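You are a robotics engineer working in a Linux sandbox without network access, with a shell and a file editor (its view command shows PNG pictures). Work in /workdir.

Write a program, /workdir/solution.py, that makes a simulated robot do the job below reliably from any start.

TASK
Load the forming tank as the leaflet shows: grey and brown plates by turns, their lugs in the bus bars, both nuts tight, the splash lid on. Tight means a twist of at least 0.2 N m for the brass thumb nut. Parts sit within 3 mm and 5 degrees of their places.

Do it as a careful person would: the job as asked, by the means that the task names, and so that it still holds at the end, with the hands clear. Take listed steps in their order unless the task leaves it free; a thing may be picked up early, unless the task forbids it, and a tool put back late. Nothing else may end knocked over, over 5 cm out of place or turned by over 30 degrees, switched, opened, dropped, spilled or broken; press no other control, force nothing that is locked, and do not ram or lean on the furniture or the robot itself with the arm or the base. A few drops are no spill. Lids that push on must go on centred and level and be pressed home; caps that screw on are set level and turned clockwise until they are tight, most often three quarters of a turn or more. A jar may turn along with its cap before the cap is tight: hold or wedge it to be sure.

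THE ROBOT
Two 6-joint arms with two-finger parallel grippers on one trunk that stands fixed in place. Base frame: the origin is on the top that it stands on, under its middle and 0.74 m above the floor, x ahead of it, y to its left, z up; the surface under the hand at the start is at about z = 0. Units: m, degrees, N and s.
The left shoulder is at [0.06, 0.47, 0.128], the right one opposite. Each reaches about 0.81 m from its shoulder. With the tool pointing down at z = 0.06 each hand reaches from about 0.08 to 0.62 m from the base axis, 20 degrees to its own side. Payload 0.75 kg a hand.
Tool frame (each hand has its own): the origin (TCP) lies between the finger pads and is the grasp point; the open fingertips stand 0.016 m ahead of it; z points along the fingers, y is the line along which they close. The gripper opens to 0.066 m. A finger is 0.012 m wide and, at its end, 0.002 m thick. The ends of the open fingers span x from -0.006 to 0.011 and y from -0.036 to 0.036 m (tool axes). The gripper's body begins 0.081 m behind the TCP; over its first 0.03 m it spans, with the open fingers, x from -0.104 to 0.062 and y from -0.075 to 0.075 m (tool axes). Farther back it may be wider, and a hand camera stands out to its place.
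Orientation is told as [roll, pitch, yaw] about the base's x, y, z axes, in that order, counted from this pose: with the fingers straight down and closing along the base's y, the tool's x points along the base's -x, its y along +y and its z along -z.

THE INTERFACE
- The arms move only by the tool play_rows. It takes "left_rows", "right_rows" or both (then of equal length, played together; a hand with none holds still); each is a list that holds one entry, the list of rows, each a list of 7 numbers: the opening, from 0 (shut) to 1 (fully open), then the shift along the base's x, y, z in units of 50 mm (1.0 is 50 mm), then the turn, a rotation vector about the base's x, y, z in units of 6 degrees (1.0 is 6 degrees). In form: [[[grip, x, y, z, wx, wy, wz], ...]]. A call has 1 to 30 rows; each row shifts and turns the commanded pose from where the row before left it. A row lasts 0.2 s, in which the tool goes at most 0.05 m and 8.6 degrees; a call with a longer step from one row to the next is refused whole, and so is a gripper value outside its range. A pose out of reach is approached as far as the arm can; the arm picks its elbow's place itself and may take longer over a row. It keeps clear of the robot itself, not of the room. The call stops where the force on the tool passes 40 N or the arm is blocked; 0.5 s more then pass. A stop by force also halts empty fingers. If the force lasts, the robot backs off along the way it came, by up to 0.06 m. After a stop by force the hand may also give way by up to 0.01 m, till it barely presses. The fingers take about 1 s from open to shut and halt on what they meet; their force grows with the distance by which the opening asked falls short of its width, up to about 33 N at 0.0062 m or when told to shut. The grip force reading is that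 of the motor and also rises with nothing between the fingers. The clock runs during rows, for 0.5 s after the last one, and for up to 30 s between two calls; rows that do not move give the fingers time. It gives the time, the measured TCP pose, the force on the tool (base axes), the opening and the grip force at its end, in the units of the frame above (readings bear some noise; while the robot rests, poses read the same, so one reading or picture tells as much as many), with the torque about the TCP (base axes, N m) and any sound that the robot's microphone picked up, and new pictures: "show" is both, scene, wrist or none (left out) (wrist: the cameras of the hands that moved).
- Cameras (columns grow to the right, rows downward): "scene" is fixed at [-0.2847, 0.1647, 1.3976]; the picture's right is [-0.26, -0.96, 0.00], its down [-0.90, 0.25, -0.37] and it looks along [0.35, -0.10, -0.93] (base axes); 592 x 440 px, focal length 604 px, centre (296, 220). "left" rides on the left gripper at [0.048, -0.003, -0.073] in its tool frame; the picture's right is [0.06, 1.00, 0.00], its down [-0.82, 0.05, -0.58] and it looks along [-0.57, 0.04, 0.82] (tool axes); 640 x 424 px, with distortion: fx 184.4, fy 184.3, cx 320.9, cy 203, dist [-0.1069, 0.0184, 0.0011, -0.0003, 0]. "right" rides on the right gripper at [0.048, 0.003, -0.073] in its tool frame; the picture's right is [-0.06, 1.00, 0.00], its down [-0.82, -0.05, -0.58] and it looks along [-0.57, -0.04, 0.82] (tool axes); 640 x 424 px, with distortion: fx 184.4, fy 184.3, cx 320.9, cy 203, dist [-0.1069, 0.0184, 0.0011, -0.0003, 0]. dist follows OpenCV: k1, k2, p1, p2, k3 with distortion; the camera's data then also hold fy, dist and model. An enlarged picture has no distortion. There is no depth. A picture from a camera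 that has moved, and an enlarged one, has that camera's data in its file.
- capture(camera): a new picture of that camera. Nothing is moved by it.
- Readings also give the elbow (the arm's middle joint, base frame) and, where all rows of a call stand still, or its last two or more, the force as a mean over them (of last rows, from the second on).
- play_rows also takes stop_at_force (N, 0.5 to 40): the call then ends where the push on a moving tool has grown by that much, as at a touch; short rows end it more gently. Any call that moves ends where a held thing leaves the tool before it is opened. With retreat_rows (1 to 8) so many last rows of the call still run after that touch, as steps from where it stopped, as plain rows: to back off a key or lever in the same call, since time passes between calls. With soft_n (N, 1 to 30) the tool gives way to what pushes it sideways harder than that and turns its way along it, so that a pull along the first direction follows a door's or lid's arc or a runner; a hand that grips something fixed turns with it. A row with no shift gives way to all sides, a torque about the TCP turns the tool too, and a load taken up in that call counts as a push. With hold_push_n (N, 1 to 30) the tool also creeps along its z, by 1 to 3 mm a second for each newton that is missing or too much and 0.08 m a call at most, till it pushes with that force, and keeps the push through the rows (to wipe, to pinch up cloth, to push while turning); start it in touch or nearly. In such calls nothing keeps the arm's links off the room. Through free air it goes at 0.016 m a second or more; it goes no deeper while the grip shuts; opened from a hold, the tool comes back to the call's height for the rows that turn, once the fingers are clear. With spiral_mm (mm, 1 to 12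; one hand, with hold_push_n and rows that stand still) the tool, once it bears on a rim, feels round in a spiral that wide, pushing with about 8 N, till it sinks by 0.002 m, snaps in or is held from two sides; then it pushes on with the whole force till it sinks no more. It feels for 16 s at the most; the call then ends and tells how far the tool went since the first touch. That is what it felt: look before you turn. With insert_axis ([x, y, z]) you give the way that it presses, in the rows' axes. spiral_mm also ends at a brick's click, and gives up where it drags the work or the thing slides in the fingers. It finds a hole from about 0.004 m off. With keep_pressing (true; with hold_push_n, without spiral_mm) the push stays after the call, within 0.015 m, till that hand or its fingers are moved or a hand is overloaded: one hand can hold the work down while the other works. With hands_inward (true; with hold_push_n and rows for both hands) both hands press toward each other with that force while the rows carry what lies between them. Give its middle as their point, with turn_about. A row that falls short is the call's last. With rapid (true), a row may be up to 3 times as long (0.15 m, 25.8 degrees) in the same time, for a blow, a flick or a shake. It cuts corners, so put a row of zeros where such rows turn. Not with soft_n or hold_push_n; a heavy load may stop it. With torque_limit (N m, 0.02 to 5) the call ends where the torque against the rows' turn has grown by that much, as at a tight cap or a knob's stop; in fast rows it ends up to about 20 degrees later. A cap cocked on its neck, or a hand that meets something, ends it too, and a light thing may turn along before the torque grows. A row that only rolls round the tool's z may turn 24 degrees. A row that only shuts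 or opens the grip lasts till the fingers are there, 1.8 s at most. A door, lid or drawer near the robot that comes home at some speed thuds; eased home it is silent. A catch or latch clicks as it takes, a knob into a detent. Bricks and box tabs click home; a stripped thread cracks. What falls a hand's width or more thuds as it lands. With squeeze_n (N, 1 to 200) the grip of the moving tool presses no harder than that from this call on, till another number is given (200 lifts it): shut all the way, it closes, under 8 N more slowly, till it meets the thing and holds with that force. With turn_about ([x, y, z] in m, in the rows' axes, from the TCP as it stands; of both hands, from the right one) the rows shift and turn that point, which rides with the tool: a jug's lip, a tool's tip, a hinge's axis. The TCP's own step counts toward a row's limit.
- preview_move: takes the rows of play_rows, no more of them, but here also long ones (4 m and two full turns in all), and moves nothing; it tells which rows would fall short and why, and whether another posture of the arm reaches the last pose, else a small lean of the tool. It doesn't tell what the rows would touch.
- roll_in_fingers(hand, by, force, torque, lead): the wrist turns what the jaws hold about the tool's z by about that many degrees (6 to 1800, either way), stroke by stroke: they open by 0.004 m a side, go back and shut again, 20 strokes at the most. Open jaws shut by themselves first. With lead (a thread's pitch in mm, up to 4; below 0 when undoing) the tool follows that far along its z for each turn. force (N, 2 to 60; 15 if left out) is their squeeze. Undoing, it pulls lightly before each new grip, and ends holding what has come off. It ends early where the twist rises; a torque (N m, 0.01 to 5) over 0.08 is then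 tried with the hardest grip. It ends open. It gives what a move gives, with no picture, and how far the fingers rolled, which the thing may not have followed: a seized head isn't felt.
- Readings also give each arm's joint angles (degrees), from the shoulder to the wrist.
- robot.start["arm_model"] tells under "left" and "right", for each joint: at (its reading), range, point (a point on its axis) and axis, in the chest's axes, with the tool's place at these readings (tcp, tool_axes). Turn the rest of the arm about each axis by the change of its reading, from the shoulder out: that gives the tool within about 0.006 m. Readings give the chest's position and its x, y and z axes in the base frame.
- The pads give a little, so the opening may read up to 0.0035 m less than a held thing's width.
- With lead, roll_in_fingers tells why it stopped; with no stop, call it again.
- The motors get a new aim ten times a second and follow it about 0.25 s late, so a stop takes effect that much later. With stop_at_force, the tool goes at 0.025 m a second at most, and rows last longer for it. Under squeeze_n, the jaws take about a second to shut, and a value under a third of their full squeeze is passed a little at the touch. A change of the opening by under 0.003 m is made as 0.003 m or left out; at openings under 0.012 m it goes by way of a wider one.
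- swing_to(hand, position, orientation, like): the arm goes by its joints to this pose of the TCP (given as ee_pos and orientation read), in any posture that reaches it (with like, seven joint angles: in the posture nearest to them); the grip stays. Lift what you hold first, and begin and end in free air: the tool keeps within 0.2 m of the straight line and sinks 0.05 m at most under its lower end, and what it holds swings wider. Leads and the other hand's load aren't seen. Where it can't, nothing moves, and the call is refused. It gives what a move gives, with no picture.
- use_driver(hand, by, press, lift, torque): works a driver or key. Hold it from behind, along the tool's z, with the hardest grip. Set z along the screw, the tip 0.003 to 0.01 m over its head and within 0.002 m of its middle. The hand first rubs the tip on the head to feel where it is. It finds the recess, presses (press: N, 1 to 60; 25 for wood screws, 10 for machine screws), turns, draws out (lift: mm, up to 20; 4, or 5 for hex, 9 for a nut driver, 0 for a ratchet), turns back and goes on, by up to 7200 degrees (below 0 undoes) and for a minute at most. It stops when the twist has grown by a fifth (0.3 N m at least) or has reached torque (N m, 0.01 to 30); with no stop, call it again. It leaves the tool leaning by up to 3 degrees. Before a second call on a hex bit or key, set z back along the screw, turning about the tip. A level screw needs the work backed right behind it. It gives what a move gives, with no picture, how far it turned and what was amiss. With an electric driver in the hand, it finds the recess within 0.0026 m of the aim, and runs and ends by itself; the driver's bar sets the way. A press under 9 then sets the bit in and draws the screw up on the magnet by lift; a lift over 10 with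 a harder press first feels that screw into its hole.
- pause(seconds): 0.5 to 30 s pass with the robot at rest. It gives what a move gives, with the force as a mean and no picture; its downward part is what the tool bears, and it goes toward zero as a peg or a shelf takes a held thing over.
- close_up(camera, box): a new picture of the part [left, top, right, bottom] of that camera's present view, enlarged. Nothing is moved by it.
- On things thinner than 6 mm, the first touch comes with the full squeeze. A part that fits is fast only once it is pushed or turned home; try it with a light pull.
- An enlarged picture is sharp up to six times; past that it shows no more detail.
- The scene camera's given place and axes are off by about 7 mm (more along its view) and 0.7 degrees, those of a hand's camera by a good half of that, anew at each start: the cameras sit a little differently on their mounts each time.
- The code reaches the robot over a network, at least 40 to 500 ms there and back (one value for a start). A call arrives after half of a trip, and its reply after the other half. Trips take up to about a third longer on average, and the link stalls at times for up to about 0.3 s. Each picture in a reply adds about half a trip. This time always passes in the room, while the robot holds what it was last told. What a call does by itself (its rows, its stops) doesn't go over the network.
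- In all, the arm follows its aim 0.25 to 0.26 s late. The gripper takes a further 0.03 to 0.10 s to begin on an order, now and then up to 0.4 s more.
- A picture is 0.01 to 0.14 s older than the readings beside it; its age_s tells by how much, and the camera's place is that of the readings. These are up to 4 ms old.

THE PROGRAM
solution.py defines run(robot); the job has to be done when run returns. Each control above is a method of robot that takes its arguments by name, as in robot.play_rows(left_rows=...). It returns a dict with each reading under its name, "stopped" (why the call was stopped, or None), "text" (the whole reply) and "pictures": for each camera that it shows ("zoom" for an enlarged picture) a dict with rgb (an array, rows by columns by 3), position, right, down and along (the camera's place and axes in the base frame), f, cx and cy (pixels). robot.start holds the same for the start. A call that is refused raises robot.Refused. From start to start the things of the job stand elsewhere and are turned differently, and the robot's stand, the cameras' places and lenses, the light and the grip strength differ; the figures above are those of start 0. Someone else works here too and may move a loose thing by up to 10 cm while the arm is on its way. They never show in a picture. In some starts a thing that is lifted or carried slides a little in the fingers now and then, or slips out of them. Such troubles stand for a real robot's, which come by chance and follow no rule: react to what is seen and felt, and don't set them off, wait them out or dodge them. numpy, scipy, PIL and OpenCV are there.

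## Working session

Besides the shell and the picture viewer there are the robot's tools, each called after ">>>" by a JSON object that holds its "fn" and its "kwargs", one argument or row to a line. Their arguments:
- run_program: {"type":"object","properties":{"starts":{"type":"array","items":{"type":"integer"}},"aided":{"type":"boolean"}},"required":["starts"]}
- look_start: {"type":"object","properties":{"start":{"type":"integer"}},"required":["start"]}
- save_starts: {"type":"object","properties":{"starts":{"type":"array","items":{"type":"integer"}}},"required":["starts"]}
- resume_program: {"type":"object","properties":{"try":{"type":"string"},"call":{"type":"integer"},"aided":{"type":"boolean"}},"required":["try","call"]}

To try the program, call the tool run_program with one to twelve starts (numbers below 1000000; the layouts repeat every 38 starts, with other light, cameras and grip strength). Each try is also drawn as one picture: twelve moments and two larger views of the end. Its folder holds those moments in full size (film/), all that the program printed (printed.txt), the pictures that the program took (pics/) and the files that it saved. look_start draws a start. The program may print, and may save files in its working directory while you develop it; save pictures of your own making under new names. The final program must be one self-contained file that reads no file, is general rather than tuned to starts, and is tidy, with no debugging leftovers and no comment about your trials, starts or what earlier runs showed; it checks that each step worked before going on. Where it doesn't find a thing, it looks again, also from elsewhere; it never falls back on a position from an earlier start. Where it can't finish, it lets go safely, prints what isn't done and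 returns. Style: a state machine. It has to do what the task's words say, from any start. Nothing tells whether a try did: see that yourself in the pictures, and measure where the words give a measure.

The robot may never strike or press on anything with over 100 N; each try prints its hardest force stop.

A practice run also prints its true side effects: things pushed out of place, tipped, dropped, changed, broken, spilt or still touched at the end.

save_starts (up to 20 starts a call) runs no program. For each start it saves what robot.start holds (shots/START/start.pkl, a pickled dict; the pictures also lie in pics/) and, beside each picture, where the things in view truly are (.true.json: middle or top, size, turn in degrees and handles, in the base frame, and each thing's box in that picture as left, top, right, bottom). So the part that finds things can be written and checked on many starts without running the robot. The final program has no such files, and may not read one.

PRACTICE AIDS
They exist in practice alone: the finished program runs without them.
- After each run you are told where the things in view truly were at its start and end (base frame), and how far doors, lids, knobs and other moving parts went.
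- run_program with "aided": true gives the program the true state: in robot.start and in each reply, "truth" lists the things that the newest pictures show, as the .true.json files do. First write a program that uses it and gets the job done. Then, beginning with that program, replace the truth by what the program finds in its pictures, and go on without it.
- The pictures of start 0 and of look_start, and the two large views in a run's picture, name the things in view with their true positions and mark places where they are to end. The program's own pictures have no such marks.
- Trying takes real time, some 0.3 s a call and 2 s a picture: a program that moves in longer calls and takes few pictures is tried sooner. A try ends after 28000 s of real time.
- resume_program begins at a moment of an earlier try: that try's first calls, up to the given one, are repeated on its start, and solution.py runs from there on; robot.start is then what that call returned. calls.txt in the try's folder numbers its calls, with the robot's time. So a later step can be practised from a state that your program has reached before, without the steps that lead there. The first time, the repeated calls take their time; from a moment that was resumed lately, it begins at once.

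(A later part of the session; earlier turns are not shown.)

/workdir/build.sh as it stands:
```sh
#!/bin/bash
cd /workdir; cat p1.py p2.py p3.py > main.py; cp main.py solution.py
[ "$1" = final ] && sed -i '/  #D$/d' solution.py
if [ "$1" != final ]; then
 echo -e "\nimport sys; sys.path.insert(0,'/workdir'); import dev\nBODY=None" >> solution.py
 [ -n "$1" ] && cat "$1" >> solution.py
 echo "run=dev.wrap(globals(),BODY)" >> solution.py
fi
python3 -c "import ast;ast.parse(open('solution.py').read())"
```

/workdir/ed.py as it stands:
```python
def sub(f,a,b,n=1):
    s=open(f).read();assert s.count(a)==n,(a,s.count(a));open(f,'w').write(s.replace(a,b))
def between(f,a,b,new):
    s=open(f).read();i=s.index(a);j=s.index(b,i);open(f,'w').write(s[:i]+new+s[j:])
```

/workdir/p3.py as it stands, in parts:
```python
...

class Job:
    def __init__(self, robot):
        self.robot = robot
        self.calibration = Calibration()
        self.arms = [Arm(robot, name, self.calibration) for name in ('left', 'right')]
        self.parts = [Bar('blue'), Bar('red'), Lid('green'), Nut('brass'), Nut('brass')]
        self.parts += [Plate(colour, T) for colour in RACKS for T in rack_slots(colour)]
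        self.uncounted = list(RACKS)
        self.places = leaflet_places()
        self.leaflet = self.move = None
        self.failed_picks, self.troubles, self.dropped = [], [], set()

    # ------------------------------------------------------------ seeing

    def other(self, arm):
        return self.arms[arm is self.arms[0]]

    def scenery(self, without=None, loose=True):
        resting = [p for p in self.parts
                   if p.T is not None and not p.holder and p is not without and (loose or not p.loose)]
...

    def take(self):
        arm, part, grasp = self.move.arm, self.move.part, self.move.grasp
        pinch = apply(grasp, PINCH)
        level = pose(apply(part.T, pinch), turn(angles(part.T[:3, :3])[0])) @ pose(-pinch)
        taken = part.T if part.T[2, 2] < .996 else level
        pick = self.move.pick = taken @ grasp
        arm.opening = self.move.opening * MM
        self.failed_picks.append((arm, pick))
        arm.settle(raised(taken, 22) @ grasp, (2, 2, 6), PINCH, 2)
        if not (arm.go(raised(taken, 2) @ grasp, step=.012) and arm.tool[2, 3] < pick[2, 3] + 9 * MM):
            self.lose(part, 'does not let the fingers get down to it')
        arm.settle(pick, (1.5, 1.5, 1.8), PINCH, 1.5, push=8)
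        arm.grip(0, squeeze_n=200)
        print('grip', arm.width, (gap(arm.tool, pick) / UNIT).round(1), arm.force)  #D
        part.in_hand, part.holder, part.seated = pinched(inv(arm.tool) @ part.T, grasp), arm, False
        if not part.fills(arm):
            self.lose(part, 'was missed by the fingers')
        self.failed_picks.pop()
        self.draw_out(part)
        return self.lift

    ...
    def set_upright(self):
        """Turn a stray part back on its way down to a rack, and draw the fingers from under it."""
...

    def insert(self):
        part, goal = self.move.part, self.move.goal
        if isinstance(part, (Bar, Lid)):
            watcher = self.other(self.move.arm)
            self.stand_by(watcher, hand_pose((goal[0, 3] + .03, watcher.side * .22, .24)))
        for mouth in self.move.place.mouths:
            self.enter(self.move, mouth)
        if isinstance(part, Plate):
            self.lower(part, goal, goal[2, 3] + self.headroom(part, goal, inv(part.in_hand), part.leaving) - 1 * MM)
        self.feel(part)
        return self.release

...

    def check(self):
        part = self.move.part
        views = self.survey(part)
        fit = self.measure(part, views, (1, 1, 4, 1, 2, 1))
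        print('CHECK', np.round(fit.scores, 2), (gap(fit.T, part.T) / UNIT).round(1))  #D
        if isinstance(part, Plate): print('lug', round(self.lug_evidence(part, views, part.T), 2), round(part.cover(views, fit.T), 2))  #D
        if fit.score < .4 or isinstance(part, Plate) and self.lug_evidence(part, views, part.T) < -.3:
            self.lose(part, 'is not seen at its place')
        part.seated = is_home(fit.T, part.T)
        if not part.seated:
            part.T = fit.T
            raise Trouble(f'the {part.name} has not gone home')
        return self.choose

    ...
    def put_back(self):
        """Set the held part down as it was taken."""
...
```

View /workdir/runs/039_start152/film.png

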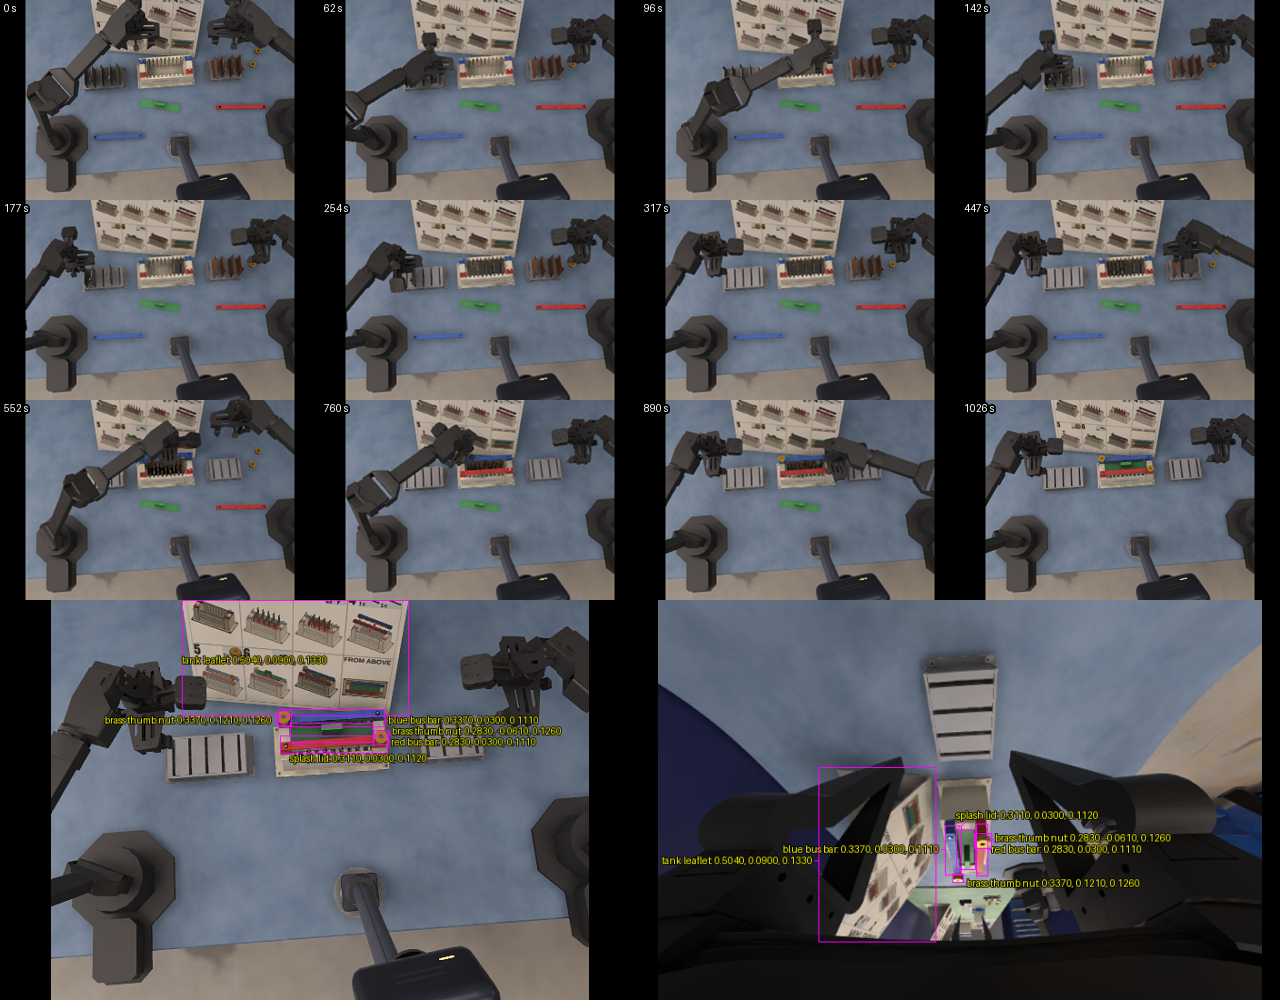

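```bash
cd /workdir; cat > /tmp/e.py <<'EOF'
import sys; sys.path.insert(0,'/workdir')
from ed import *
sub('p3.py', """class Job:
    def __init__(self, robot):
""", '''class Job:
    """The state machine. For each place in turn it runs

        choose -> approach -> take -> lift -> carry -> insert -> release -> check -> choose

    after find_tank and count_plates at the start, with tighten for a nut and finish at the end. A part that is
    not where it was leads to search or find_plate, one that has fallen over to set_upright. Each state checks
    its own result and raises Trouble if it is amiss; that leads to recover and, where need be, put_back.
    """

    def __init__(self, robot):
''', 1)
sub('p3.py', """    def take(self):
        arm, part, grasp""", """    def take(self):
        \"\"\"Lower the open fingers round the part, shut them, and feel that it is between them.\"\"\"
        arm, part, grasp""", 1)
sub('p3.py', """    def insert(self):
        part, goal""", """    def insert(self):
        \"\"\"Thread the part into its place, with the idle hand watching.\"\"\"
        part, goal""", 1)
sub('p3.py', """    def check(self):
        part = self.move.part
""", """    def check(self):
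        \"\"\"See with both hands that the part has gone home.\"\"\"
        part = self.move.part
""", 1)
EOF
python3 /tmp/e.py; ./build.sh final; cp solution.py final_c10.py; awk 'length>120' solution.py | wc -l; grep -n -i -E "#D|dev|debug|truth|start[0-9 ]*[0-9]|open\(|pickle|sleep|pause" solution.py; grep -n "^ *#" solution.py
```

```text
0
19:# ---------------------------------------------------------------- poses
80:# ---------------------------------------------------------------- edge models
159:# ---------------------------------------------------------------- pictures and fitting
357:# ---------------------------------------------------------------- the parts, the tank and the hand
424:# ---------------------------------------------------------------- colours
493:# ---------------------------------------------------------------- the arms
704:# ---------------------------------------------------------------- the parts and their places
916:# ---------------------------------------------------------------- the job
939:    # ------------------------------------------------------------ seeing
1089:    # ------------------------------------------------------------ planning
1209:    # ------------------------------------------------------------ moving
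1291:    # ------------------------------------------------------------ states: each returns the next one
1604:    # ------------------------------------------------------------ troubles
```

>>> {"fn": "run_program", "kwargs": {
  "starts": [1001,1002,1003,1004,1010,1011,1018,1023,1025,1027,1032,1036],
  "aided": false
}}

```text
start 1001: the program ran to its end; ended at 911 s after 649 calls; force stops 0; side effects: none; picture: runs/040_start1001/film.png
truly, at the start (base frame, m): small negative plate middle [0.255, 0.356, 0.058], turned -90.0 degrees; small negative plate middle [0.255, 0.325, 0.058], turned 90.0 degrees; small negative plate middle [0.255, 0.288, 0.058], turned -90.0 degrees; small negative plate middle [0.255, 0.254, 0.058], turned 90.0 degrees; small negative plate middle [0.255, 0.223, 0.058], turned -90.0 degrees; small positive plate middle [0.255, -0.171, 0.058], turned -90.0 degrees; small positive plate middle [0.255, -0.202, 0.058], turned 90.0 degrees; small positive plate middle [0.255, -0.239, 0.058], turned -90.0 degrees; small positive plate middle [0.255, -0.273, 0.058], turned 90.0 degrees; red bus bar middle [0.071, -0.233, 0.008], turned -85.0 degrees; blue bus bar middle [0.089, 0.255, 0.008], turned 111.0 degrees; splash lid middle [0.111, 0.044, 0.02], turned -103.0 degrees; brass thumb nut middle [0.2, -0.328, 0.008], turned 180.0 degrees; brass thumb nut middle [0.251, -0.373, 0.008], turned 129.0 degrees; tank leaflet middle [0.506, 0.152, 0.133], turned -83.0 degrees
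truly, at the end (base frame, m): small negative plate middle [0.26, 0.03, 0.06], turned -90.0 degrees; small negative plate middle [0.261, 0.094, 0.06], turned -90.0 degrees; small negative plate middle [0.26, -0.034, 0.06], turned -90.0 degrees; small negative plate middle [0.261, 0.061, 0.06], turned -90.0 degrees; small negative plate middle [0.26, -0.003, 0.06], turned -90.0 degrees; small positive plate middle [0.26, 0.014, 0.06], turned 90.0 degrees; small positive plate middle [0.259, 0.046, 0.06], turned 90.0 degrees; small positive plate middle [0.26, -0.018, 0.06], turned 90.0 degrees; small positive plate middle [0.261, 0.078, 0.06], turned 90.0 degrees; red bus bar middle [0.233, 0.03, 0.111], turned -90.0 degrees; blue bus bar middle [0.287, 0.03, 0.111], turned 90.0 degrees; splash lid middle [0.26, 0.028, 0.112], turned -90.0 degrees; brass thumb nut middle [0.233, -0.061, 0.126], turned -160.0 degrees; brass thumb nut middle [0.287, 0.121, 0.126], turned -129.0 degrees; tank leaflet middle [0.506, 0.152, 0.133], turned -83.0 degrees
The tank is loaded.

start 1002: the program ran to its end; ended at 976 s after 665 calls; force stops 0; side effects: none; picture: runs/040_start1002/film.png
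truly, at the start (base frame, m): small negative plate middle [0.305, 0.356, 0.058], turned -90.0 degrees; small negative plate middle [0.305, 0.325, 0.058], turned 90.0 degrees; small negative plate middle [0.305, 0.288, 0.058], turned -90.0 degrees; small negative plate middle [0.305, 0.254, 0.058], turned 90.0 degrees; small negative plate middle [0.305, 0.223, 0.058], turned -90.0 degrees; small positive plate middle [0.305, -0.171, 0.058], turned -90.0 degrees; small positive plate middle [0.305, -0.202, 0.058], turned 90.0 degrees; small positive plate middle [0.305, -0.239, 0.058], turned -90.0 degrees; small positive plate middle [0.305, -0.273, 0.058], turned 90.0 degrees; red bus bar middle [0.109, -0.139, 0.008], turned 108.0 degrees; blue bus bar middle [0.18, 0.334, 0.008], turned 71.0 degrees; splash lid middle [0.197, 0.132, 0.02], turned -80.0 degrees; brass thumb nut middle [0.179, -0.371, 0.008], turned 31.0 degrees; brass thumb nut middle [0.316, -0.359, 0.008], turned -130.0 degrees; tank leaflet middle [0.539, 0.043, 0.133], turned -107.0 degrees
truly, at the end (base frame, m): small negative plate middle [0.311, 0.029, 0.06], turned -90.0 degrees; small negative plate middle [0.31, 0.094, 0.06], turned -90.0 degrees; small negative plate middle [0.311, -0.003, 0.06], turned -90.0 degrees; small negative plate middle [0.311, 0.061, 0.06], turned -90.0 degrees; small negative plate middle [0.31, -0.034, 0.06], turned -90.0 degrees; small positive plate middle [0.311, 0.014, 0.06], turned 90.0 degrees; small positive plate middle [0.311, 0.046, 0.06], turned 90.0 degrees; small positive plate middle [0.311, -0.018, 0.06], turned 90.0 degrees; small positive plate middle [0.31, 0.078, 0.06], turned 90.0 degrees; red bus bar middle [0.283, 0.03, 0.111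], turned 90.0 degrees; blue bus bar middle [0.336, 0.029, 0.111], turned -90.0 degrees; splash lid middle [0.311, 0.029, 0.112], turned -90.0 degrees; brass thumb nut middle [0.283, -0.061, 0.126], turned -93.0 degrees; brass thumb nut middle [0.337, 0.121, 0.126], turned -118.0 degrees; tank leaflet middle [0.539, 0.043, 0.133], turned -107.0 degrees
Trouble: the grey plate has slipped from the fingers
The tank is loaded.

start 1003: the program ran to its end; ended at 969 s after 643 calls; force stops 0; side effects: none; picture: runs/040_start1003/film.png
truly, at the start (base frame, m): small negative plate middle [0.255, 0.306, 0.058], turned -90.0 degrees; small negative plate middle [0.255, 0.275, 0.058], turned 90.0 degrees; small negative plate middle [0.255, 0.238, 0.058], turned -90.0 degrees; small negative plate middle [0.255, 0.204, 0.058], turned 90.0 degrees; small negative plate middle [0.255, 0.173, 0.058], turned -90.0 degrees; small positive plate middle [0.255, -0.221, 0.058], turned -90.0 degrees; small positive plate middle [0.255, -0.252, 0.058], turned 90.0 degrees; small positive plate middle [0.255, -0.289, 0.058], turned -90.0 degrees; small positive plate middle [0.255, -0.323, 0.058], turned 90.0 degrees; red bus bar middle [0.048, -0.168, 0.008], turned -61.0 degrees; blue bus bar middle [0.08, 0.239, 0.008], turned 114.0 degrees; splash lid middle [0.151, -0.08, 0.02], turned -89.0 degrees; brass thumb nut middle [0.186, -0.368, 0.008], turned -52.0 degrees; brass thumb nut middle [0.247, -0.413, 0.008], turned 133.0 degrees; tank leaflet middle [0.497, 0.039, 0.133], turned -104.0 degrees
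truly, at the end (base frame, m): small negative plate middle [0.261, -0.02, 0.06], turned -90.0 degrees; small negative plate middle [0.26, 0.044, 0.06], turned -90.0 degrees; small negative plate middle [0.259, -0.052, 0.06], turned -90.0 degrees; small negative plate middle [0.259, 0.012, 0.06], turned -90.0 degrees; small negative plate middle [0.26, -0.084, 0.06], turned -89.0 degrees; small positive plate middle [0.259, -0.036, 0.06], turned 90.0 degrees; small positive plate middle [0.26, -0.004, 0.06], turned 90.0 degrees; small positive plate middle [0.26, -0.068, 0.06], turned 90.0 degrees; small positive plate middle [0.26, 0.027, 0.06], turned 90.0 degrees; red bus bar middle [0.232, -0.021, 0.111], turned -90.0 degrees; blue bus bar middle [0.288, -0.02, 0.111], turned 90.0 degrees; splash lid middle [0.259, -0.021, 0.112], turned -90.0 degrees; brass thumb nut middle [0.233, -0.111, 0.126], turned 79.0 degrees; brass thumb nut middle [0.287, 0.071, 0.126], turned 25.0 degrees; tank leaflet middle [0.497, 0.039, 0.133], turned -104.0 degrees
The tank is loaded.

start 1004: the program ran to its end; ended at 1253 s after 780 calls; force stops 0; side effects: none; picture: runs/040_start1004/film.png
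truly, at the start (base frame, m): small negative plate middle [0.305, 0.257, 0.058], turned -90.0 degrees; small negative plate middle [0.305, 0.225, 0.058], turned 90.0 degrees; small negative plate middle [0.305, 0.189, 0.058], turned -90.0 degrees; small negative plate middle [0.305, 0.155, 0.058], turned 90.0 degrees; small negative plate middle [0.305, 0.123, 0.058], turned -90.0 degrees; small positive plate middle [0.305, -0.27, 0.058], turned -90.0 degrees; small positive plate middle [0.305, -0.302, 0.058], turned 90.0 degrees; small positive plate middle [0.305, -0.338, 0.058], turned -90.0 degrees; small positive plate middle [0.305, -0.372, 0.058], turned 90.0 degrees; red bus bar middle [0.087, -0.193, 0.008], turned -59.0 degrees; blue bus bar middle [0.151, 0.174, 0.008], turned 68.0 degrees; splash lid middle [0.194, -0.027, 0.02], turned -98.0 degrees; brass thumb nut middle [0.275, -0.528, 0.008], turned 37.0 degrees; brass thumb nut middle [0.394, -0.452, 0.008], turned 138.0 degrees
truly, at the end (base frame, m): small negative plate middle [0.31, -0.037, 0.06], turned -90.0 degrees; small negative plate middle [0.309, -0.007, 0.06], turned -90.0 degrees; small negative plate middle [0.309, -0.102, 0.06], turned -90.0 degrees; small negative plate middle [0.309, -0.134, 0.06], turned -90.0 degrees; small negative plate middle [0.31, -0.07, 0.06], turned -90.0 degrees; small positive plate middle [0.309, -0.086, 0.06], turned 90.0 degrees; small positive plate middle [0.311, -0.054, 0.06], turned 90.0 degrees; small positive plate middle [0.309, -0.118, 0.06], turned 90.0 degrees; small positive plate middle [0.31, -0.022, 0.06], turned 90.0 degrees; red bus bar middle [0.284, -0.07, 0.111], turned -90.0 degrees; blue bus bar middle [0.338, -0.07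, 0.111], turned 90.0 degrees; splash lid middle [0.311, -0.069, 0.112], turned -90.0 degrees; brass thumb nut middle [0.337, 0.021, 0.126], turned -25.0 degrees; brass thumb nut middle [0.283, -0.161, 0.126], turned 157.0 degrees; tank leaflet middle [0.605, -0.001, 0.133], turned -94.0 degrees
Trouble: the brass nut has slipped from the fingers
Trouble: the brass nut was missed by the fingers
Trouble: the brass nut is gone from where it lay
The tank is loaded.

start 1010: the program ran to its end; ended at 1146 s after 686 calls; force stops 0; side effects: none; picture: runs/040_start1010/film.png
truly, at the start (base frame, m): small negative plate middle [0.255, 0.306, 0.058], turned -90.0 degrees; small negative plate middle [0.255, 0.275, 0.058], turned 90.0 degrees; small negative plate middle [0.255, 0.238, 0.058], turned -90.0 degrees; small negative plate middle [0.255, 0.204, 0.058], turned 90.0 degrees; small negative plate middle [0.255, 0.173, 0.058], turned -90.0 degrees; small positive plate middle [0.255, -0.221, 0.058], turned -90.0 degrees; small positive plate middle [0.255, -0.252, 0.058], turned 90.0 degrees; small positive plate middle [0.255, -0.289, 0.058], turned -90.0 degrees; small positive plate middle [0.255, -0.323, 0.058], turned 90.0 degrees; red bus bar middle [0.044, -0.164, 0.008], turned -125.0 degrees; blue bus bar middle [0.103, 0.205, 0.008], turned 78.0 degrees; splash lid middle [0.163, -0.065, 0.02], turned -88.0 degrees; brass thumb nut middle [0.092, -0.317, 0.008], turned -91.0 degrees; brass thumb nut middle [0.292, -0.435, 0.008], turned -128.0 degrees; tank leaflet middle [0.495, -0.138, 0.133], turned -102.0 degrees
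truly, at the end (base frame, m): small negative plate middle [0.26, -0.02, 0.06], turned -90.0 degrees; small negative plate middle [0.26, 0.044, 0.06], turned -90.0 degrees; small negative plate middle [0.26, -0.052, 0.06], turned -90.0 degrees; small negative plate middle [0.261, 0.012, 0.06], turned -90.0 degrees; small negative plate middle [0.26, -0.084, 0.06], turned -90.0 degrees; small positive plate middle [0.26, -0.036, 0.06], turned 90.0 degrees; small positive plate middle [0.26, -0.004, 0.06], turned 90.0 degrees; small positive plate middle [0.26, -0.068, 0.06], turned 90.0 degrees; small positive plate middle [0.261, 0.028, 0.06], turned 90.0 degrees; red bus bar middle [0.233, -0.02, 0.111], turned -90.0 degrees; blue bus bar middle [0.287, -0.02, 0.111], turned 90.0 degrees; splash lid middle [0.261, -0.02, 0.112], turned -90.0 degrees; brass thumb nut middle [0.233, -0.111, 0.126], turned -162.0 degrees; brass thumb nut middle [0.287, 0.071, 0.126], turned -86.0 degrees; tank leaflet middle [0.495, -0.138, 0.133], turned -102.0 degrees
Trouble: the brass nut has slipped from the fingers
The tank is loaded.

start 1011: the program ran to its end; ended at 1067 s after 665 calls; force stops 0; side effects: none; picture: runs/040_start1011/film.png
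truly, at the start (base frame, m): small negative plate middle [0.305, 0.306, 0.058], turned -90.0 degrees; small negative plate middle [0.305, 0.275, 0.058], turned 90.0 degrees; small negative plate middle [0.305, 0.238, 0.058], turned -90.0 degrees; small negative plate middle [0.305, 0.204, 0.058], turned 90.0 degrees; small negative plate middle [0.305, 0.173, 0.058], turned -90.0 degrees; small positive plate middle [0.305, -0.221, 0.058], turned -90.0 degrees; small positive plate middle [0.305, -0.252, 0.058], turned 90.0 degrees; small positive plate middle [0.305, -0.289, 0.058], turned -90.0 degrees; small positive plate middle [0.305, -0.323, 0.058], turned 90.0 degrees; red bus bar middle [0.091, -0.278, 0.008], turned -106.0 degrees; blue bus bar middle [0.097, 0.216, 0.008], turned -51.0 degrees; splash lid middle [0.187, -0.036, 0.02], turned -76.0 degrees; brass thumb nut middle [0.227, -0.382, 0.008], turned -63.0 degrees; brass thumb nut middle [0.394, -0.354, 0.008], turned -143.0 degrees; tank leaflet middle [0.594, 0.119, 0.133], turned -95.0 degrees
truly, at the end (base frame, m): small negative plate middle [0.31, 0.011, 0.06], turned -90.0 degrees; small negative plate middle [0.311, 0.044, 0.06], turned -90.0 degrees; small negative plate middle [0.311, -0.021, 0.06], turned -90.0 degrees; small negative plate middle [0.31, -0.052, 0.06], turned -90.0 degrees; small negative plate middle [0.311, -0.084, 0.06], turned -90.0 degrees; small positive plate middle [0.309, -0.036, 0.06], turned 90.0 degrees; small positive plate middle [0.311, -0.004, 0.06], turned 90.0 degrees; small positive plate middle [0.311, -0.068, 0.06], turned 90.0 degrees; small positive plate middle [0.309, 0.028, 0.06], turned 90.0 degrees; red bus bar middle [0.283,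 -0.02, 0.111], turned -90.0 degrees; blue bus bar middle [0.337, -0.021, 0.111], turned -90.0 degrees; splash lid middle [0.31, -0.019, 0.112], turned -90.0 degrees; brass thumb nut middle [0.283, -0.111, 0.126], turned -72.0 degrees; brass thumb nut middle [0.337, 0.071, 0.126], turned -115.0 degrees; tank leaflet middle [0.594, 0.119, 0.133], turned -95.0 degrees
Trouble: the grey plate has slipped from the fingers
Trouble: the grey plate has slipped from the fingers
Trouble: the brown plate has slipped from the fingers
The tank is loaded.

start 1018: the program ran to its end; ended at 894 s after 615 calls; force stops 0; side effects: none; picture: runs/040_start1018/film.png
truly, at the start (base frame, m): small negative plate middle [0.255, 0.306, 0.058], turned -90.0 degrees; small negative plate middle [0.255, 0.275, 0.058], turned 90.0 degrees; small negative plate middle [0.255, 0.238, 0.058], turned -90.0 degrees; small negative plate middle [0.255, 0.204, 0.058], turned 90.0 degrees; small negative plate middle [0.255, 0.173, 0.058], turned -90.0 degrees; small positive plate middle [0.255, -0.221, 0.058], turned -90.0 degrees; small positive plate middle [0.255, -0.252, 0.058], turned 90.0 degrees; small positive plate middle [0.255, -0.289, 0.058], turned -90.0 degrees; small positive plate middle [0.255, -0.323, 0.058], turned 90.0 degrees; red bus bar middle [0.009, -0.178, 0.008], turned 144.0 degrees; blue bus bar middle [0.074, 0.204, 0.008], turned -38.0 degrees; splash lid middle [0.136, 0.008, 0.02], turned -81.0 degrees; brass thumb nut middle [0.166, -0.371, 0.008], turned -64.0 degrees; brass thumb nut middle [0.474, -0.248, 0.008], turned -39.0 degrees; tank leaflet middle [0.503, 0.026, 0.133], turned -93.0 degrees
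truly, at the end (base frame, m): small negative plate middle [0.26, -0.02, 0.06], turned -90.0 degrees; small negative plate middle [0.26, 0.044, 0.06], turned -90.0 degrees; small negative plate middle [0.259, -0.053, 0.06], turned -90.0 degrees; small negative plate middle [0.26, 0.011, 0.06], turned -90.0 degrees; small negative plate middle [0.26, -0.084, 0.06], turned -90.0 degrees; small positive plate middle [0.261, -0.036, 0.06], turned 90.0 degrees; small positive plate middle [0.259, -0.004, 0.06], turned 90.0 degrees; small positive plate middle [0.259, -0.068, 0.06], turned 90.0 degrees; small positive plate middle [0.259, 0.028, 0.06], turned 90.0 degrees; red bus bar middle [0.233, -0.02, 0.111], turned 90.0 degrees; blue bus bar middle [0.287, -0.02, 0.111], turned -90.0 degrees; splash lid middle [0.261, -0.019, 0.112], turned -90.0 degrees; brass thumb nut middle [0.233, -0.111, 0.126], turned 67.0 degrees; brass thumb nut middle [0.287, 0.071, 0.126], turned -84.0 degrees; tank leaflet middle [0.503, 0.026, 0.133], turned -93.0 degrees
The tank is loaded.

start 1023: the program ran to its end; ended at 1052 s after 706 calls; force stops 0; side effects: none; picture: runs/040_start1023/film.png
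truly, at the start (base frame, m): small negative plate middle [0.305, 0.356, 0.058], turned -90.0 degrees; small negative plate middle [0.305, 0.325, 0.058], turned 90.0 degrees; small negative plate middle [0.305, 0.288, 0.058], turned -90.0 degrees; small negative plate middle [0.305, 0.254, 0.058], turned 90.0 degrees; small negative plate middle [0.305, 0.223, 0.058], turned -90.0 degrees; small positive plate middle [0.305, -0.171, 0.058], turned -90.0 degrees; small positive plate middle [0.305, -0.202, 0.058], turned 90.0 degrees; small positive plate middle [0.305, -0.239, 0.058], turned -90.0 degrees; small positive plate middle [0.305, -0.273, 0.058], turned 90.0 degrees; red bus bar middle [0.168, -0.282, 0.008], turned -116.0 degrees; blue bus bar middle [0.166, 0.274, 0.008], turned 115.0 degrees; splash lid middle [0.199, 0.03, 0.02], turned -85.0 degrees; brass thumb nut middle [0.357, -0.372, 0.008], turned 148.0 degrees; brass thumb nut middle [0.297, -0.337, 0.008], turned -47.0 degrees; tank leaflet middle [0.556, -0.088, 0.133], turned -83.0 degrees
truly, at the end (base frame, m): small negative plate middle [0.31, 0.029, 0.06], turned -90.0 degrees; small negative plate middle [0.31, 0.093, 0.06], turned -90.0 degrees; small negative plate middle [0.31, -0.003, 0.06], turned -90.0 degrees; small negative plate middle [0.309, 0.062, 0.06], turned -90.0 degrees; small negative plate middle [0.31, -0.034, 0.06], turned -90.0 degrees; small positive plate middle [0.311, 0.014, 0.06], turned 90.0 degrees; small positive plate middle [0.31, 0.046, 0.06], turned 90.0 degrees; small positive plate middle [0.311, -0.018, 0.06], turned 90.0 degrees; small positive plate middle [0.309, 0.078, 0.06], turned 90.0 degrees; red bus bar middle [0.283, 0.03, 0.111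], turned -90.0 degrees; blue bus bar middle [0.337, 0.03, 0.111], turned 90.0 degrees; splash lid middle [0.31, 0.029, 0.112], turned -90.0 degrees; brass thumb nut middle [0.337, 0.121, 0.126], turned -158.0 degrees; brass thumb nut middle [0.283, -0.061, 0.126], turned 109.0 degrees; tank leaflet middle [0.556, -0.088, 0.133], turned -83.0 degrees
Trouble: the grey plate has slipped from the fingers
Trouble: the brass nut has slipped from the fingers
The tank is loaded.

start 1025: the program ran to its end; ended at 1100 s after 649 calls; force stops 0; side effects: none; picture: runs/040_start1025/film.png
truly, at the start (base frame, m): small negative plate middle [0.305, 0.356, 0.058], turned -90.0 degrees; small negative plate middle [0.305, 0.325, 0.058], turned 90.0 degrees; small negative plate middle [0.305, 0.288, 0.058], turned -90.0 degrees; small negative plate middle [0.305, 0.254, 0.058], turned 90.0 degrees; small negative plate middle [0.305, 0.223, 0.058], turned -90.0 degrees; small positive plate middle [0.305, -0.171, 0.058], turned -90.0 degrees; small positive plate middle [0.305, -0.202, 0.058], turned 90.0 degrees; small positive plate middle [0.305, -0.239, 0.058], turned -90.0 degrees; small positive plate middle [0.305, -0.273, 0.058], turned 90.0 degrees; red bus bar middle [0.142, -0.221, 0.008], turned -129.0 degrees; blue bus bar middle [0.108, 0.211, 0.008], turned -64.0 degrees; splash lid middle [0.202, -0.018, 0.02], turned -83.0 degrees; brass thumb nut middle [0.236, -0.359, 0.008], turned 38.0 degrees; brass thumb nut middle [0.371, -0.368, 0.008], turned -118.0 degrees; tank leaflet middle [0.584, 0.14, 0.133], turned -80.0 degrees
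truly, at the end (base frame, m): small negative plate middle [0.31, 0.029, 0.06], turned -90.0 degrees; small negative plate middle [0.31, 0.094, 0.06], turned -90.0 degrees; small negative plate middle [0.31, -0.003, 0.06], turned -90.0 degrees; small negative plate middle [0.31, 0.062, 0.06], turned -90.0 degrees; small negative plate middle [0.31, -0.034, 0.06], turned -90.0 degrees; small positive plate middle [0.311, 0.014, 0.06], turned 90.0 degrees; small positive plate middle [0.311, 0.045, 0.06], turned 90.0 degrees; small positive plate middle [0.309, -0.018, 0.06], turned 90.0 degrees; small positive plate middle [0.311, 0.078, 0.06], turned 90.0 degrees; red bus bar middle [0.283, 0.029, 0.111], turned -91.0 degrees; blue bus bar middle [0.337, 0.03, 0.111], turned -90.0 degrees; splash lid middle [0.31, 0.03, 0.112], turned -90.0 degrees; brass thumb nut middle [0.283, -0.061, 0.126], turned 78.0 degrees; brass thumb nut middle [0.337, 0.121, 0.126], turned -119.0 degrees; tank leaflet middle [0.584, 0.14, 0.133], turned -80.0 degrees
The tank is loaded.

start 1027: the program ran to its end; ended at 1154 s after 750 calls; force stops 0; side effects: none; picture: runs/040_start1027/film.png
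truly, at the start (base frame, m): small negative plate middle [0.305, 0.256, 0.058], turned -90.0 degrees; small negative plate middle [0.305, 0.225, 0.058], turned 90.0 degrees; small negative plate middle [0.305, 0.188, 0.058], turned -90.0 degrees; small negative plate middle [0.305, 0.154, 0.058], turned 90.0 degrees; small negative plate middle [0.305, 0.123, 0.058], turned -90.0 degrees; small positive plate middle [0.305, -0.271, 0.058], turned -90.0 degrees; small positive plate middle [0.305, -0.302, 0.058], turned 90.0 degrees; small positive plate middle [0.305, -0.339, 0.058], turned -90.0 degrees; small positive plate middle [0.305, -0.373, 0.058], turned 90.0 degrees; red bus bar middle [0.172, -0.337, 0.008], turned 76.0 degrees; blue bus bar middle [0.162, 0.272, 0.008], turned -116.0 degrees; splash lid middle [0.195, -0.103, 0.02], turned 86.0 degrees; brass thumb nut middle [0.252, -0.458, 0.008], turned -166.0 degrees; brass thumb nut middle [0.401, -0.429, 0.008], turned -104.0 degrees
truly, at the end (base frame, m): small negative plate middle [0.31, -0.039, 0.06], turned -90.0 degrees; small negative plate middle [0.309, -0.006, 0.06], turned -90.0 degrees; small negative plate middle [0.311, -0.102, 0.06], turned -90.0 degrees; small negative plate middle [0.311, -0.07, 0.06], turned -90.0 degrees; small negative plate middle [0.309, -0.134, 0.06], turned -90.0 degrees; small positive plate middle [0.311, -0.086, 0.06], turned 90.0 degrees; small positive plate middle [0.311, -0.054, 0.06], turned 90.0 degrees; small positive plate middle [0.311, -0.119, 0.06], turned 90.0 degrees; small positive plate middle [0.309, -0.023, 0.06], turned 90.0 degrees; red bus bar middle [0.284, -0.07, 0.111], turned -90.0 degrees; blue bus bar middle [0.337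, -0.07, 0.111], turned 90.0 degrees; splash lid middle [0.31, -0.069, 0.112], turned 90.0 degrees; brass thumb nut middle [0.283, -0.161, 0.126], turned -94.0 degrees; brass thumb nut middle [0.337, 0.021, 0.126], turned -24.0 degrees; tank leaflet middle [0.56, -0.044, 0.133], turned -79.0 degrees
The tank is loaded.

start 1032: the program ran to its end; ended at 1151 s after 707 calls; force stops 0; side effects: none; picture: runs/040_start1032/film.png
truly, at the start (base frame, m): small negative plate middle [0.255, 0.306, 0.058], turned -90.0 degrees; small negative plate middle [0.255, 0.275, 0.058], turned 90.0 degrees; small negative plate middle [0.255, 0.238, 0.058], turned -90.0 degrees; small negative plate middle [0.255, 0.204, 0.058], turned 90.0 degrees; small negative plate middle [0.255, 0.173, 0.058], turned -90.0 degrees; small positive plate middle [0.255, -0.221, 0.058], turned -90.0 degrees; small positive plate middle [0.255, -0.252, 0.058], turned 90.0 degrees; small positive plate middle [0.255, -0.289, 0.058], turned -90.0 degrees; small positive plate middle [0.255, -0.323, 0.058], turned 90.0 degrees; red bus bar middle [0.0, -0.161, 0.008], turned -19.0 degrees; blue bus bar middle [0.02, 0.219, 0.008], turned 117.0 degrees; splash lid middle [0.117, -0.002, 0.02], turned -96.0 degrees; brass thumb nut middle [0.289, -0.391, 0.008], turned 89.0 degrees; brass thumb nut middle [0.229, -0.438, 0.008], turned -11.0 degrees; tank leaflet middle [0.533, -0.009, 0.133], turned -102.0 degrees
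truly, at the end (base frame, m): small negative plate middle [0.261, -0.021, 0.06], turned -90.0 degrees; small negative plate middle [0.259, 0.044, 0.06], turned -90.0 degrees; small negative plate middle [0.259, -0.052, 0.06], turned -90.0 degrees; small negative plate middle [0.26, 0.011, 0.06], turned -90.0 degrees; small negative plate middle [0.261, -0.084, 0.06], turned -90.0 degrees; small positive plate middle [0.259, -0.036, 0.06], turned 90.0 degrees; small positive plate middle [0.26, -0.004, 0.06], turned 90.0 degrees; small positive plate middle [0.261, -0.068, 0.06], turned 90.0 degrees; small positive plate middle [0.261, 0.028, 0.06], turned 90.0 degrees; red bus bar middle [0.233, -0.02, 0.111], turned -90.0 degrees; blue bus bar middle [0.287, -0.02, 0.111], turned 90.0 degrees; splash lid middle [0.26, -0.022, 0.112], turned -90.0 degrees; brass thumb nut middle [0.233, -0.111, 0.126], turned -3.0 degrees; brass thumb nut middle [0.287, 0.071, 0.126], turned -113.0 degrees; tank leaflet middle [0.533, -0.009, 0.133], turned -102.0 degrees
Trouble: the grey plate has slipped from the fingers
Trouble: the brass nut has slipped from the fingers
The tank is loaded.

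start 1036: the program ran to its end; ended at 949 s after 627 calls; force stops 0; side effects: none; picture: runs/040_start1036/film.png
truly, at the start (base frame, m): small negative plate middle [0.205, 0.357, 0.058], turned -90.0 degrees; small negative plate middle [0.205, 0.325, 0.058], turned 90.0 degrees; small negative plate middle [0.205, 0.289, 0.058], turned -90.0 degrees; small negative plate middle [0.205, 0.255, 0.058], turned 90.0 degrees; small negative plate middle [0.205, 0.223, 0.058], turned -90.0 degrees; small positive plate middle [0.205, -0.17, 0.058], turned -90.0 degrees; small positive plate middle [0.205, -0.202, 0.058], turned 90.0 degrees; small positive plate middle [0.205, -0.238, 0.058], turned -90.0 degrees; small positive plate middle [0.205, -0.272, 0.058], turned 90.0 degrees; red bus bar middle [0.05, -0.216, 0.008], turned -58.0 degrees; blue bus bar middle [0.007, 0.254, 0.008], turned -47.0 degrees; splash lid middle [0.108, -0.011, 0.02], turned -81.0 degrees; brass thumb nut middle [0.257, -0.344, 0.008], turned -59.0 degrees; brass thumb nut middle [0.307, -0.339, 0.008], turned 19.0 degrees; tank leaflet middle [0.421, -0.047, 0.133], turned -104.0 degrees
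truly, at the end (base frame, m): small negative plate middle [0.211, 0.029, 0.06], turned -90.0 degrees; small negative plate middle [0.21, 0.094, 0.06], turned -90.0 degrees; small negative plate middle [0.21, -0.003, 0.06], turned -90.0 degrees; small negative plate middle [0.211, 0.061, 0.06], turned -90.0 degrees; small negative plate middle [0.211, -0.034, 0.06], turned -90.0 degrees; small positive plate middle [0.21, 0.014, 0.06], turned 90.0 degrees; small positive plate middle [0.211, 0.046, 0.06], turned 90.0 degrees; small positive plate middle [0.209, -0.019, 0.06], turned 90.0 degrees; small positive plate middle [0.211, 0.078, 0.06], turned 90.0 degrees; red bus bar middle [0.184, 0.029, 0.111], turned -90.0 degrees; blue bus bar middle [0.237, 0.03, 0.111], turned -90.0 degrees; splash lid middle [0.21, 0.031, 0.112], turned -90.0 degrees; brass thumb nut middle [0.183, -0.061, 0.126], turned -28.0 degrees; brass thumb nut middle [0.237, 0.121, 0.126], turned 30.0 degrees; tank leaflet middle [0.421, -0.047, 0.133], turned -104.0 degrees
Trouble: the red bar is gone from where it lay
The tank is loaded.
```

```bash
cd /workdir; cmp solution.py final_c10.py && echo same; python3 - <<'EOF'
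import glob,cv2,numpy as np
ims=[]
for d in sorted(glob.glob('runs/040_*')):
    im=cv2.imread(d+'/film.png')[640:840,150:500].copy()
    cv2.putText(im,d[14:],(4,190),0,.6,(255,255,255),2);ims.append(im)
cv2.imwrite('v/end040.png',np.vstack([np.hstack(ims[i:i+4]) for i in (0,4,8)]))
EOF
cat runs/040_*/printed.txt | sort | uniq -c; grep -c slipped runs/040_*/printed.txt | grep -vc ":0"
```

```text
same
     12 The tank is loaded.
      4 Trouble: the brass nut has slipped from the fingers
      1 Trouble: the brass nut is gone from where it lay
      1 Trouble: the brass nut was missed by the fingers
      1 Trouble: the brown plate has slipped from the fingers
      5 Trouble: the grey plate has slipped from the fingers
      1 Trouble: the red bar is gone from where it lay
6
```

View /workdir/v/end040.png

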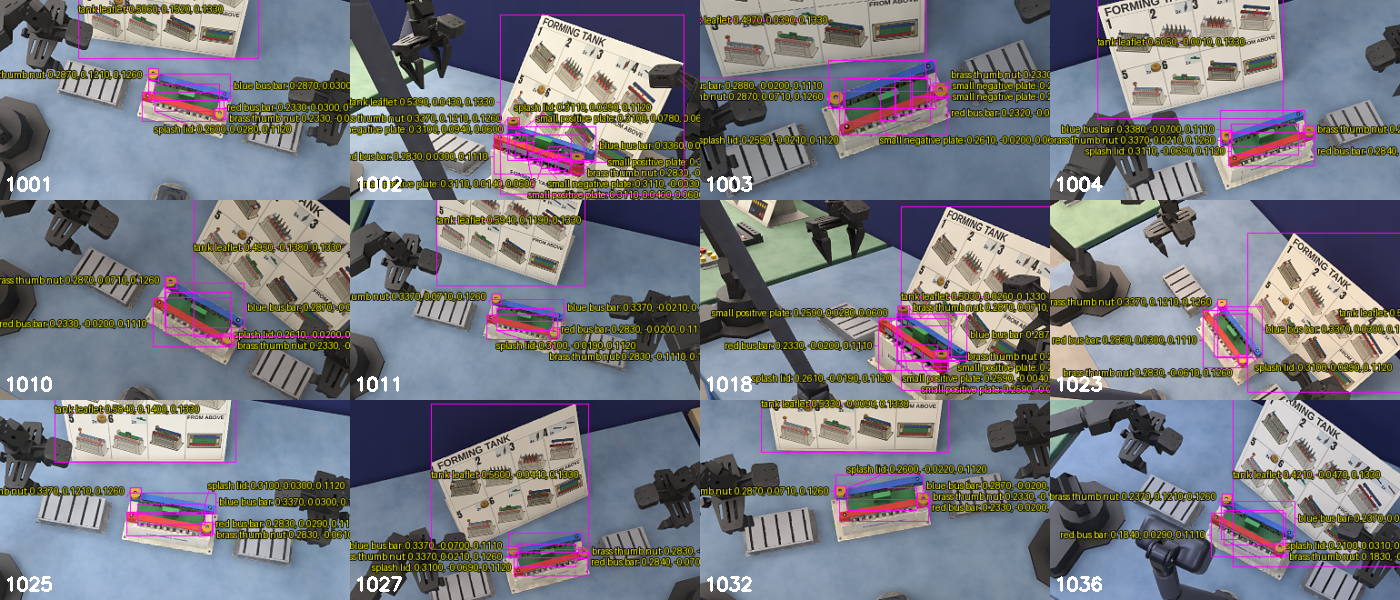

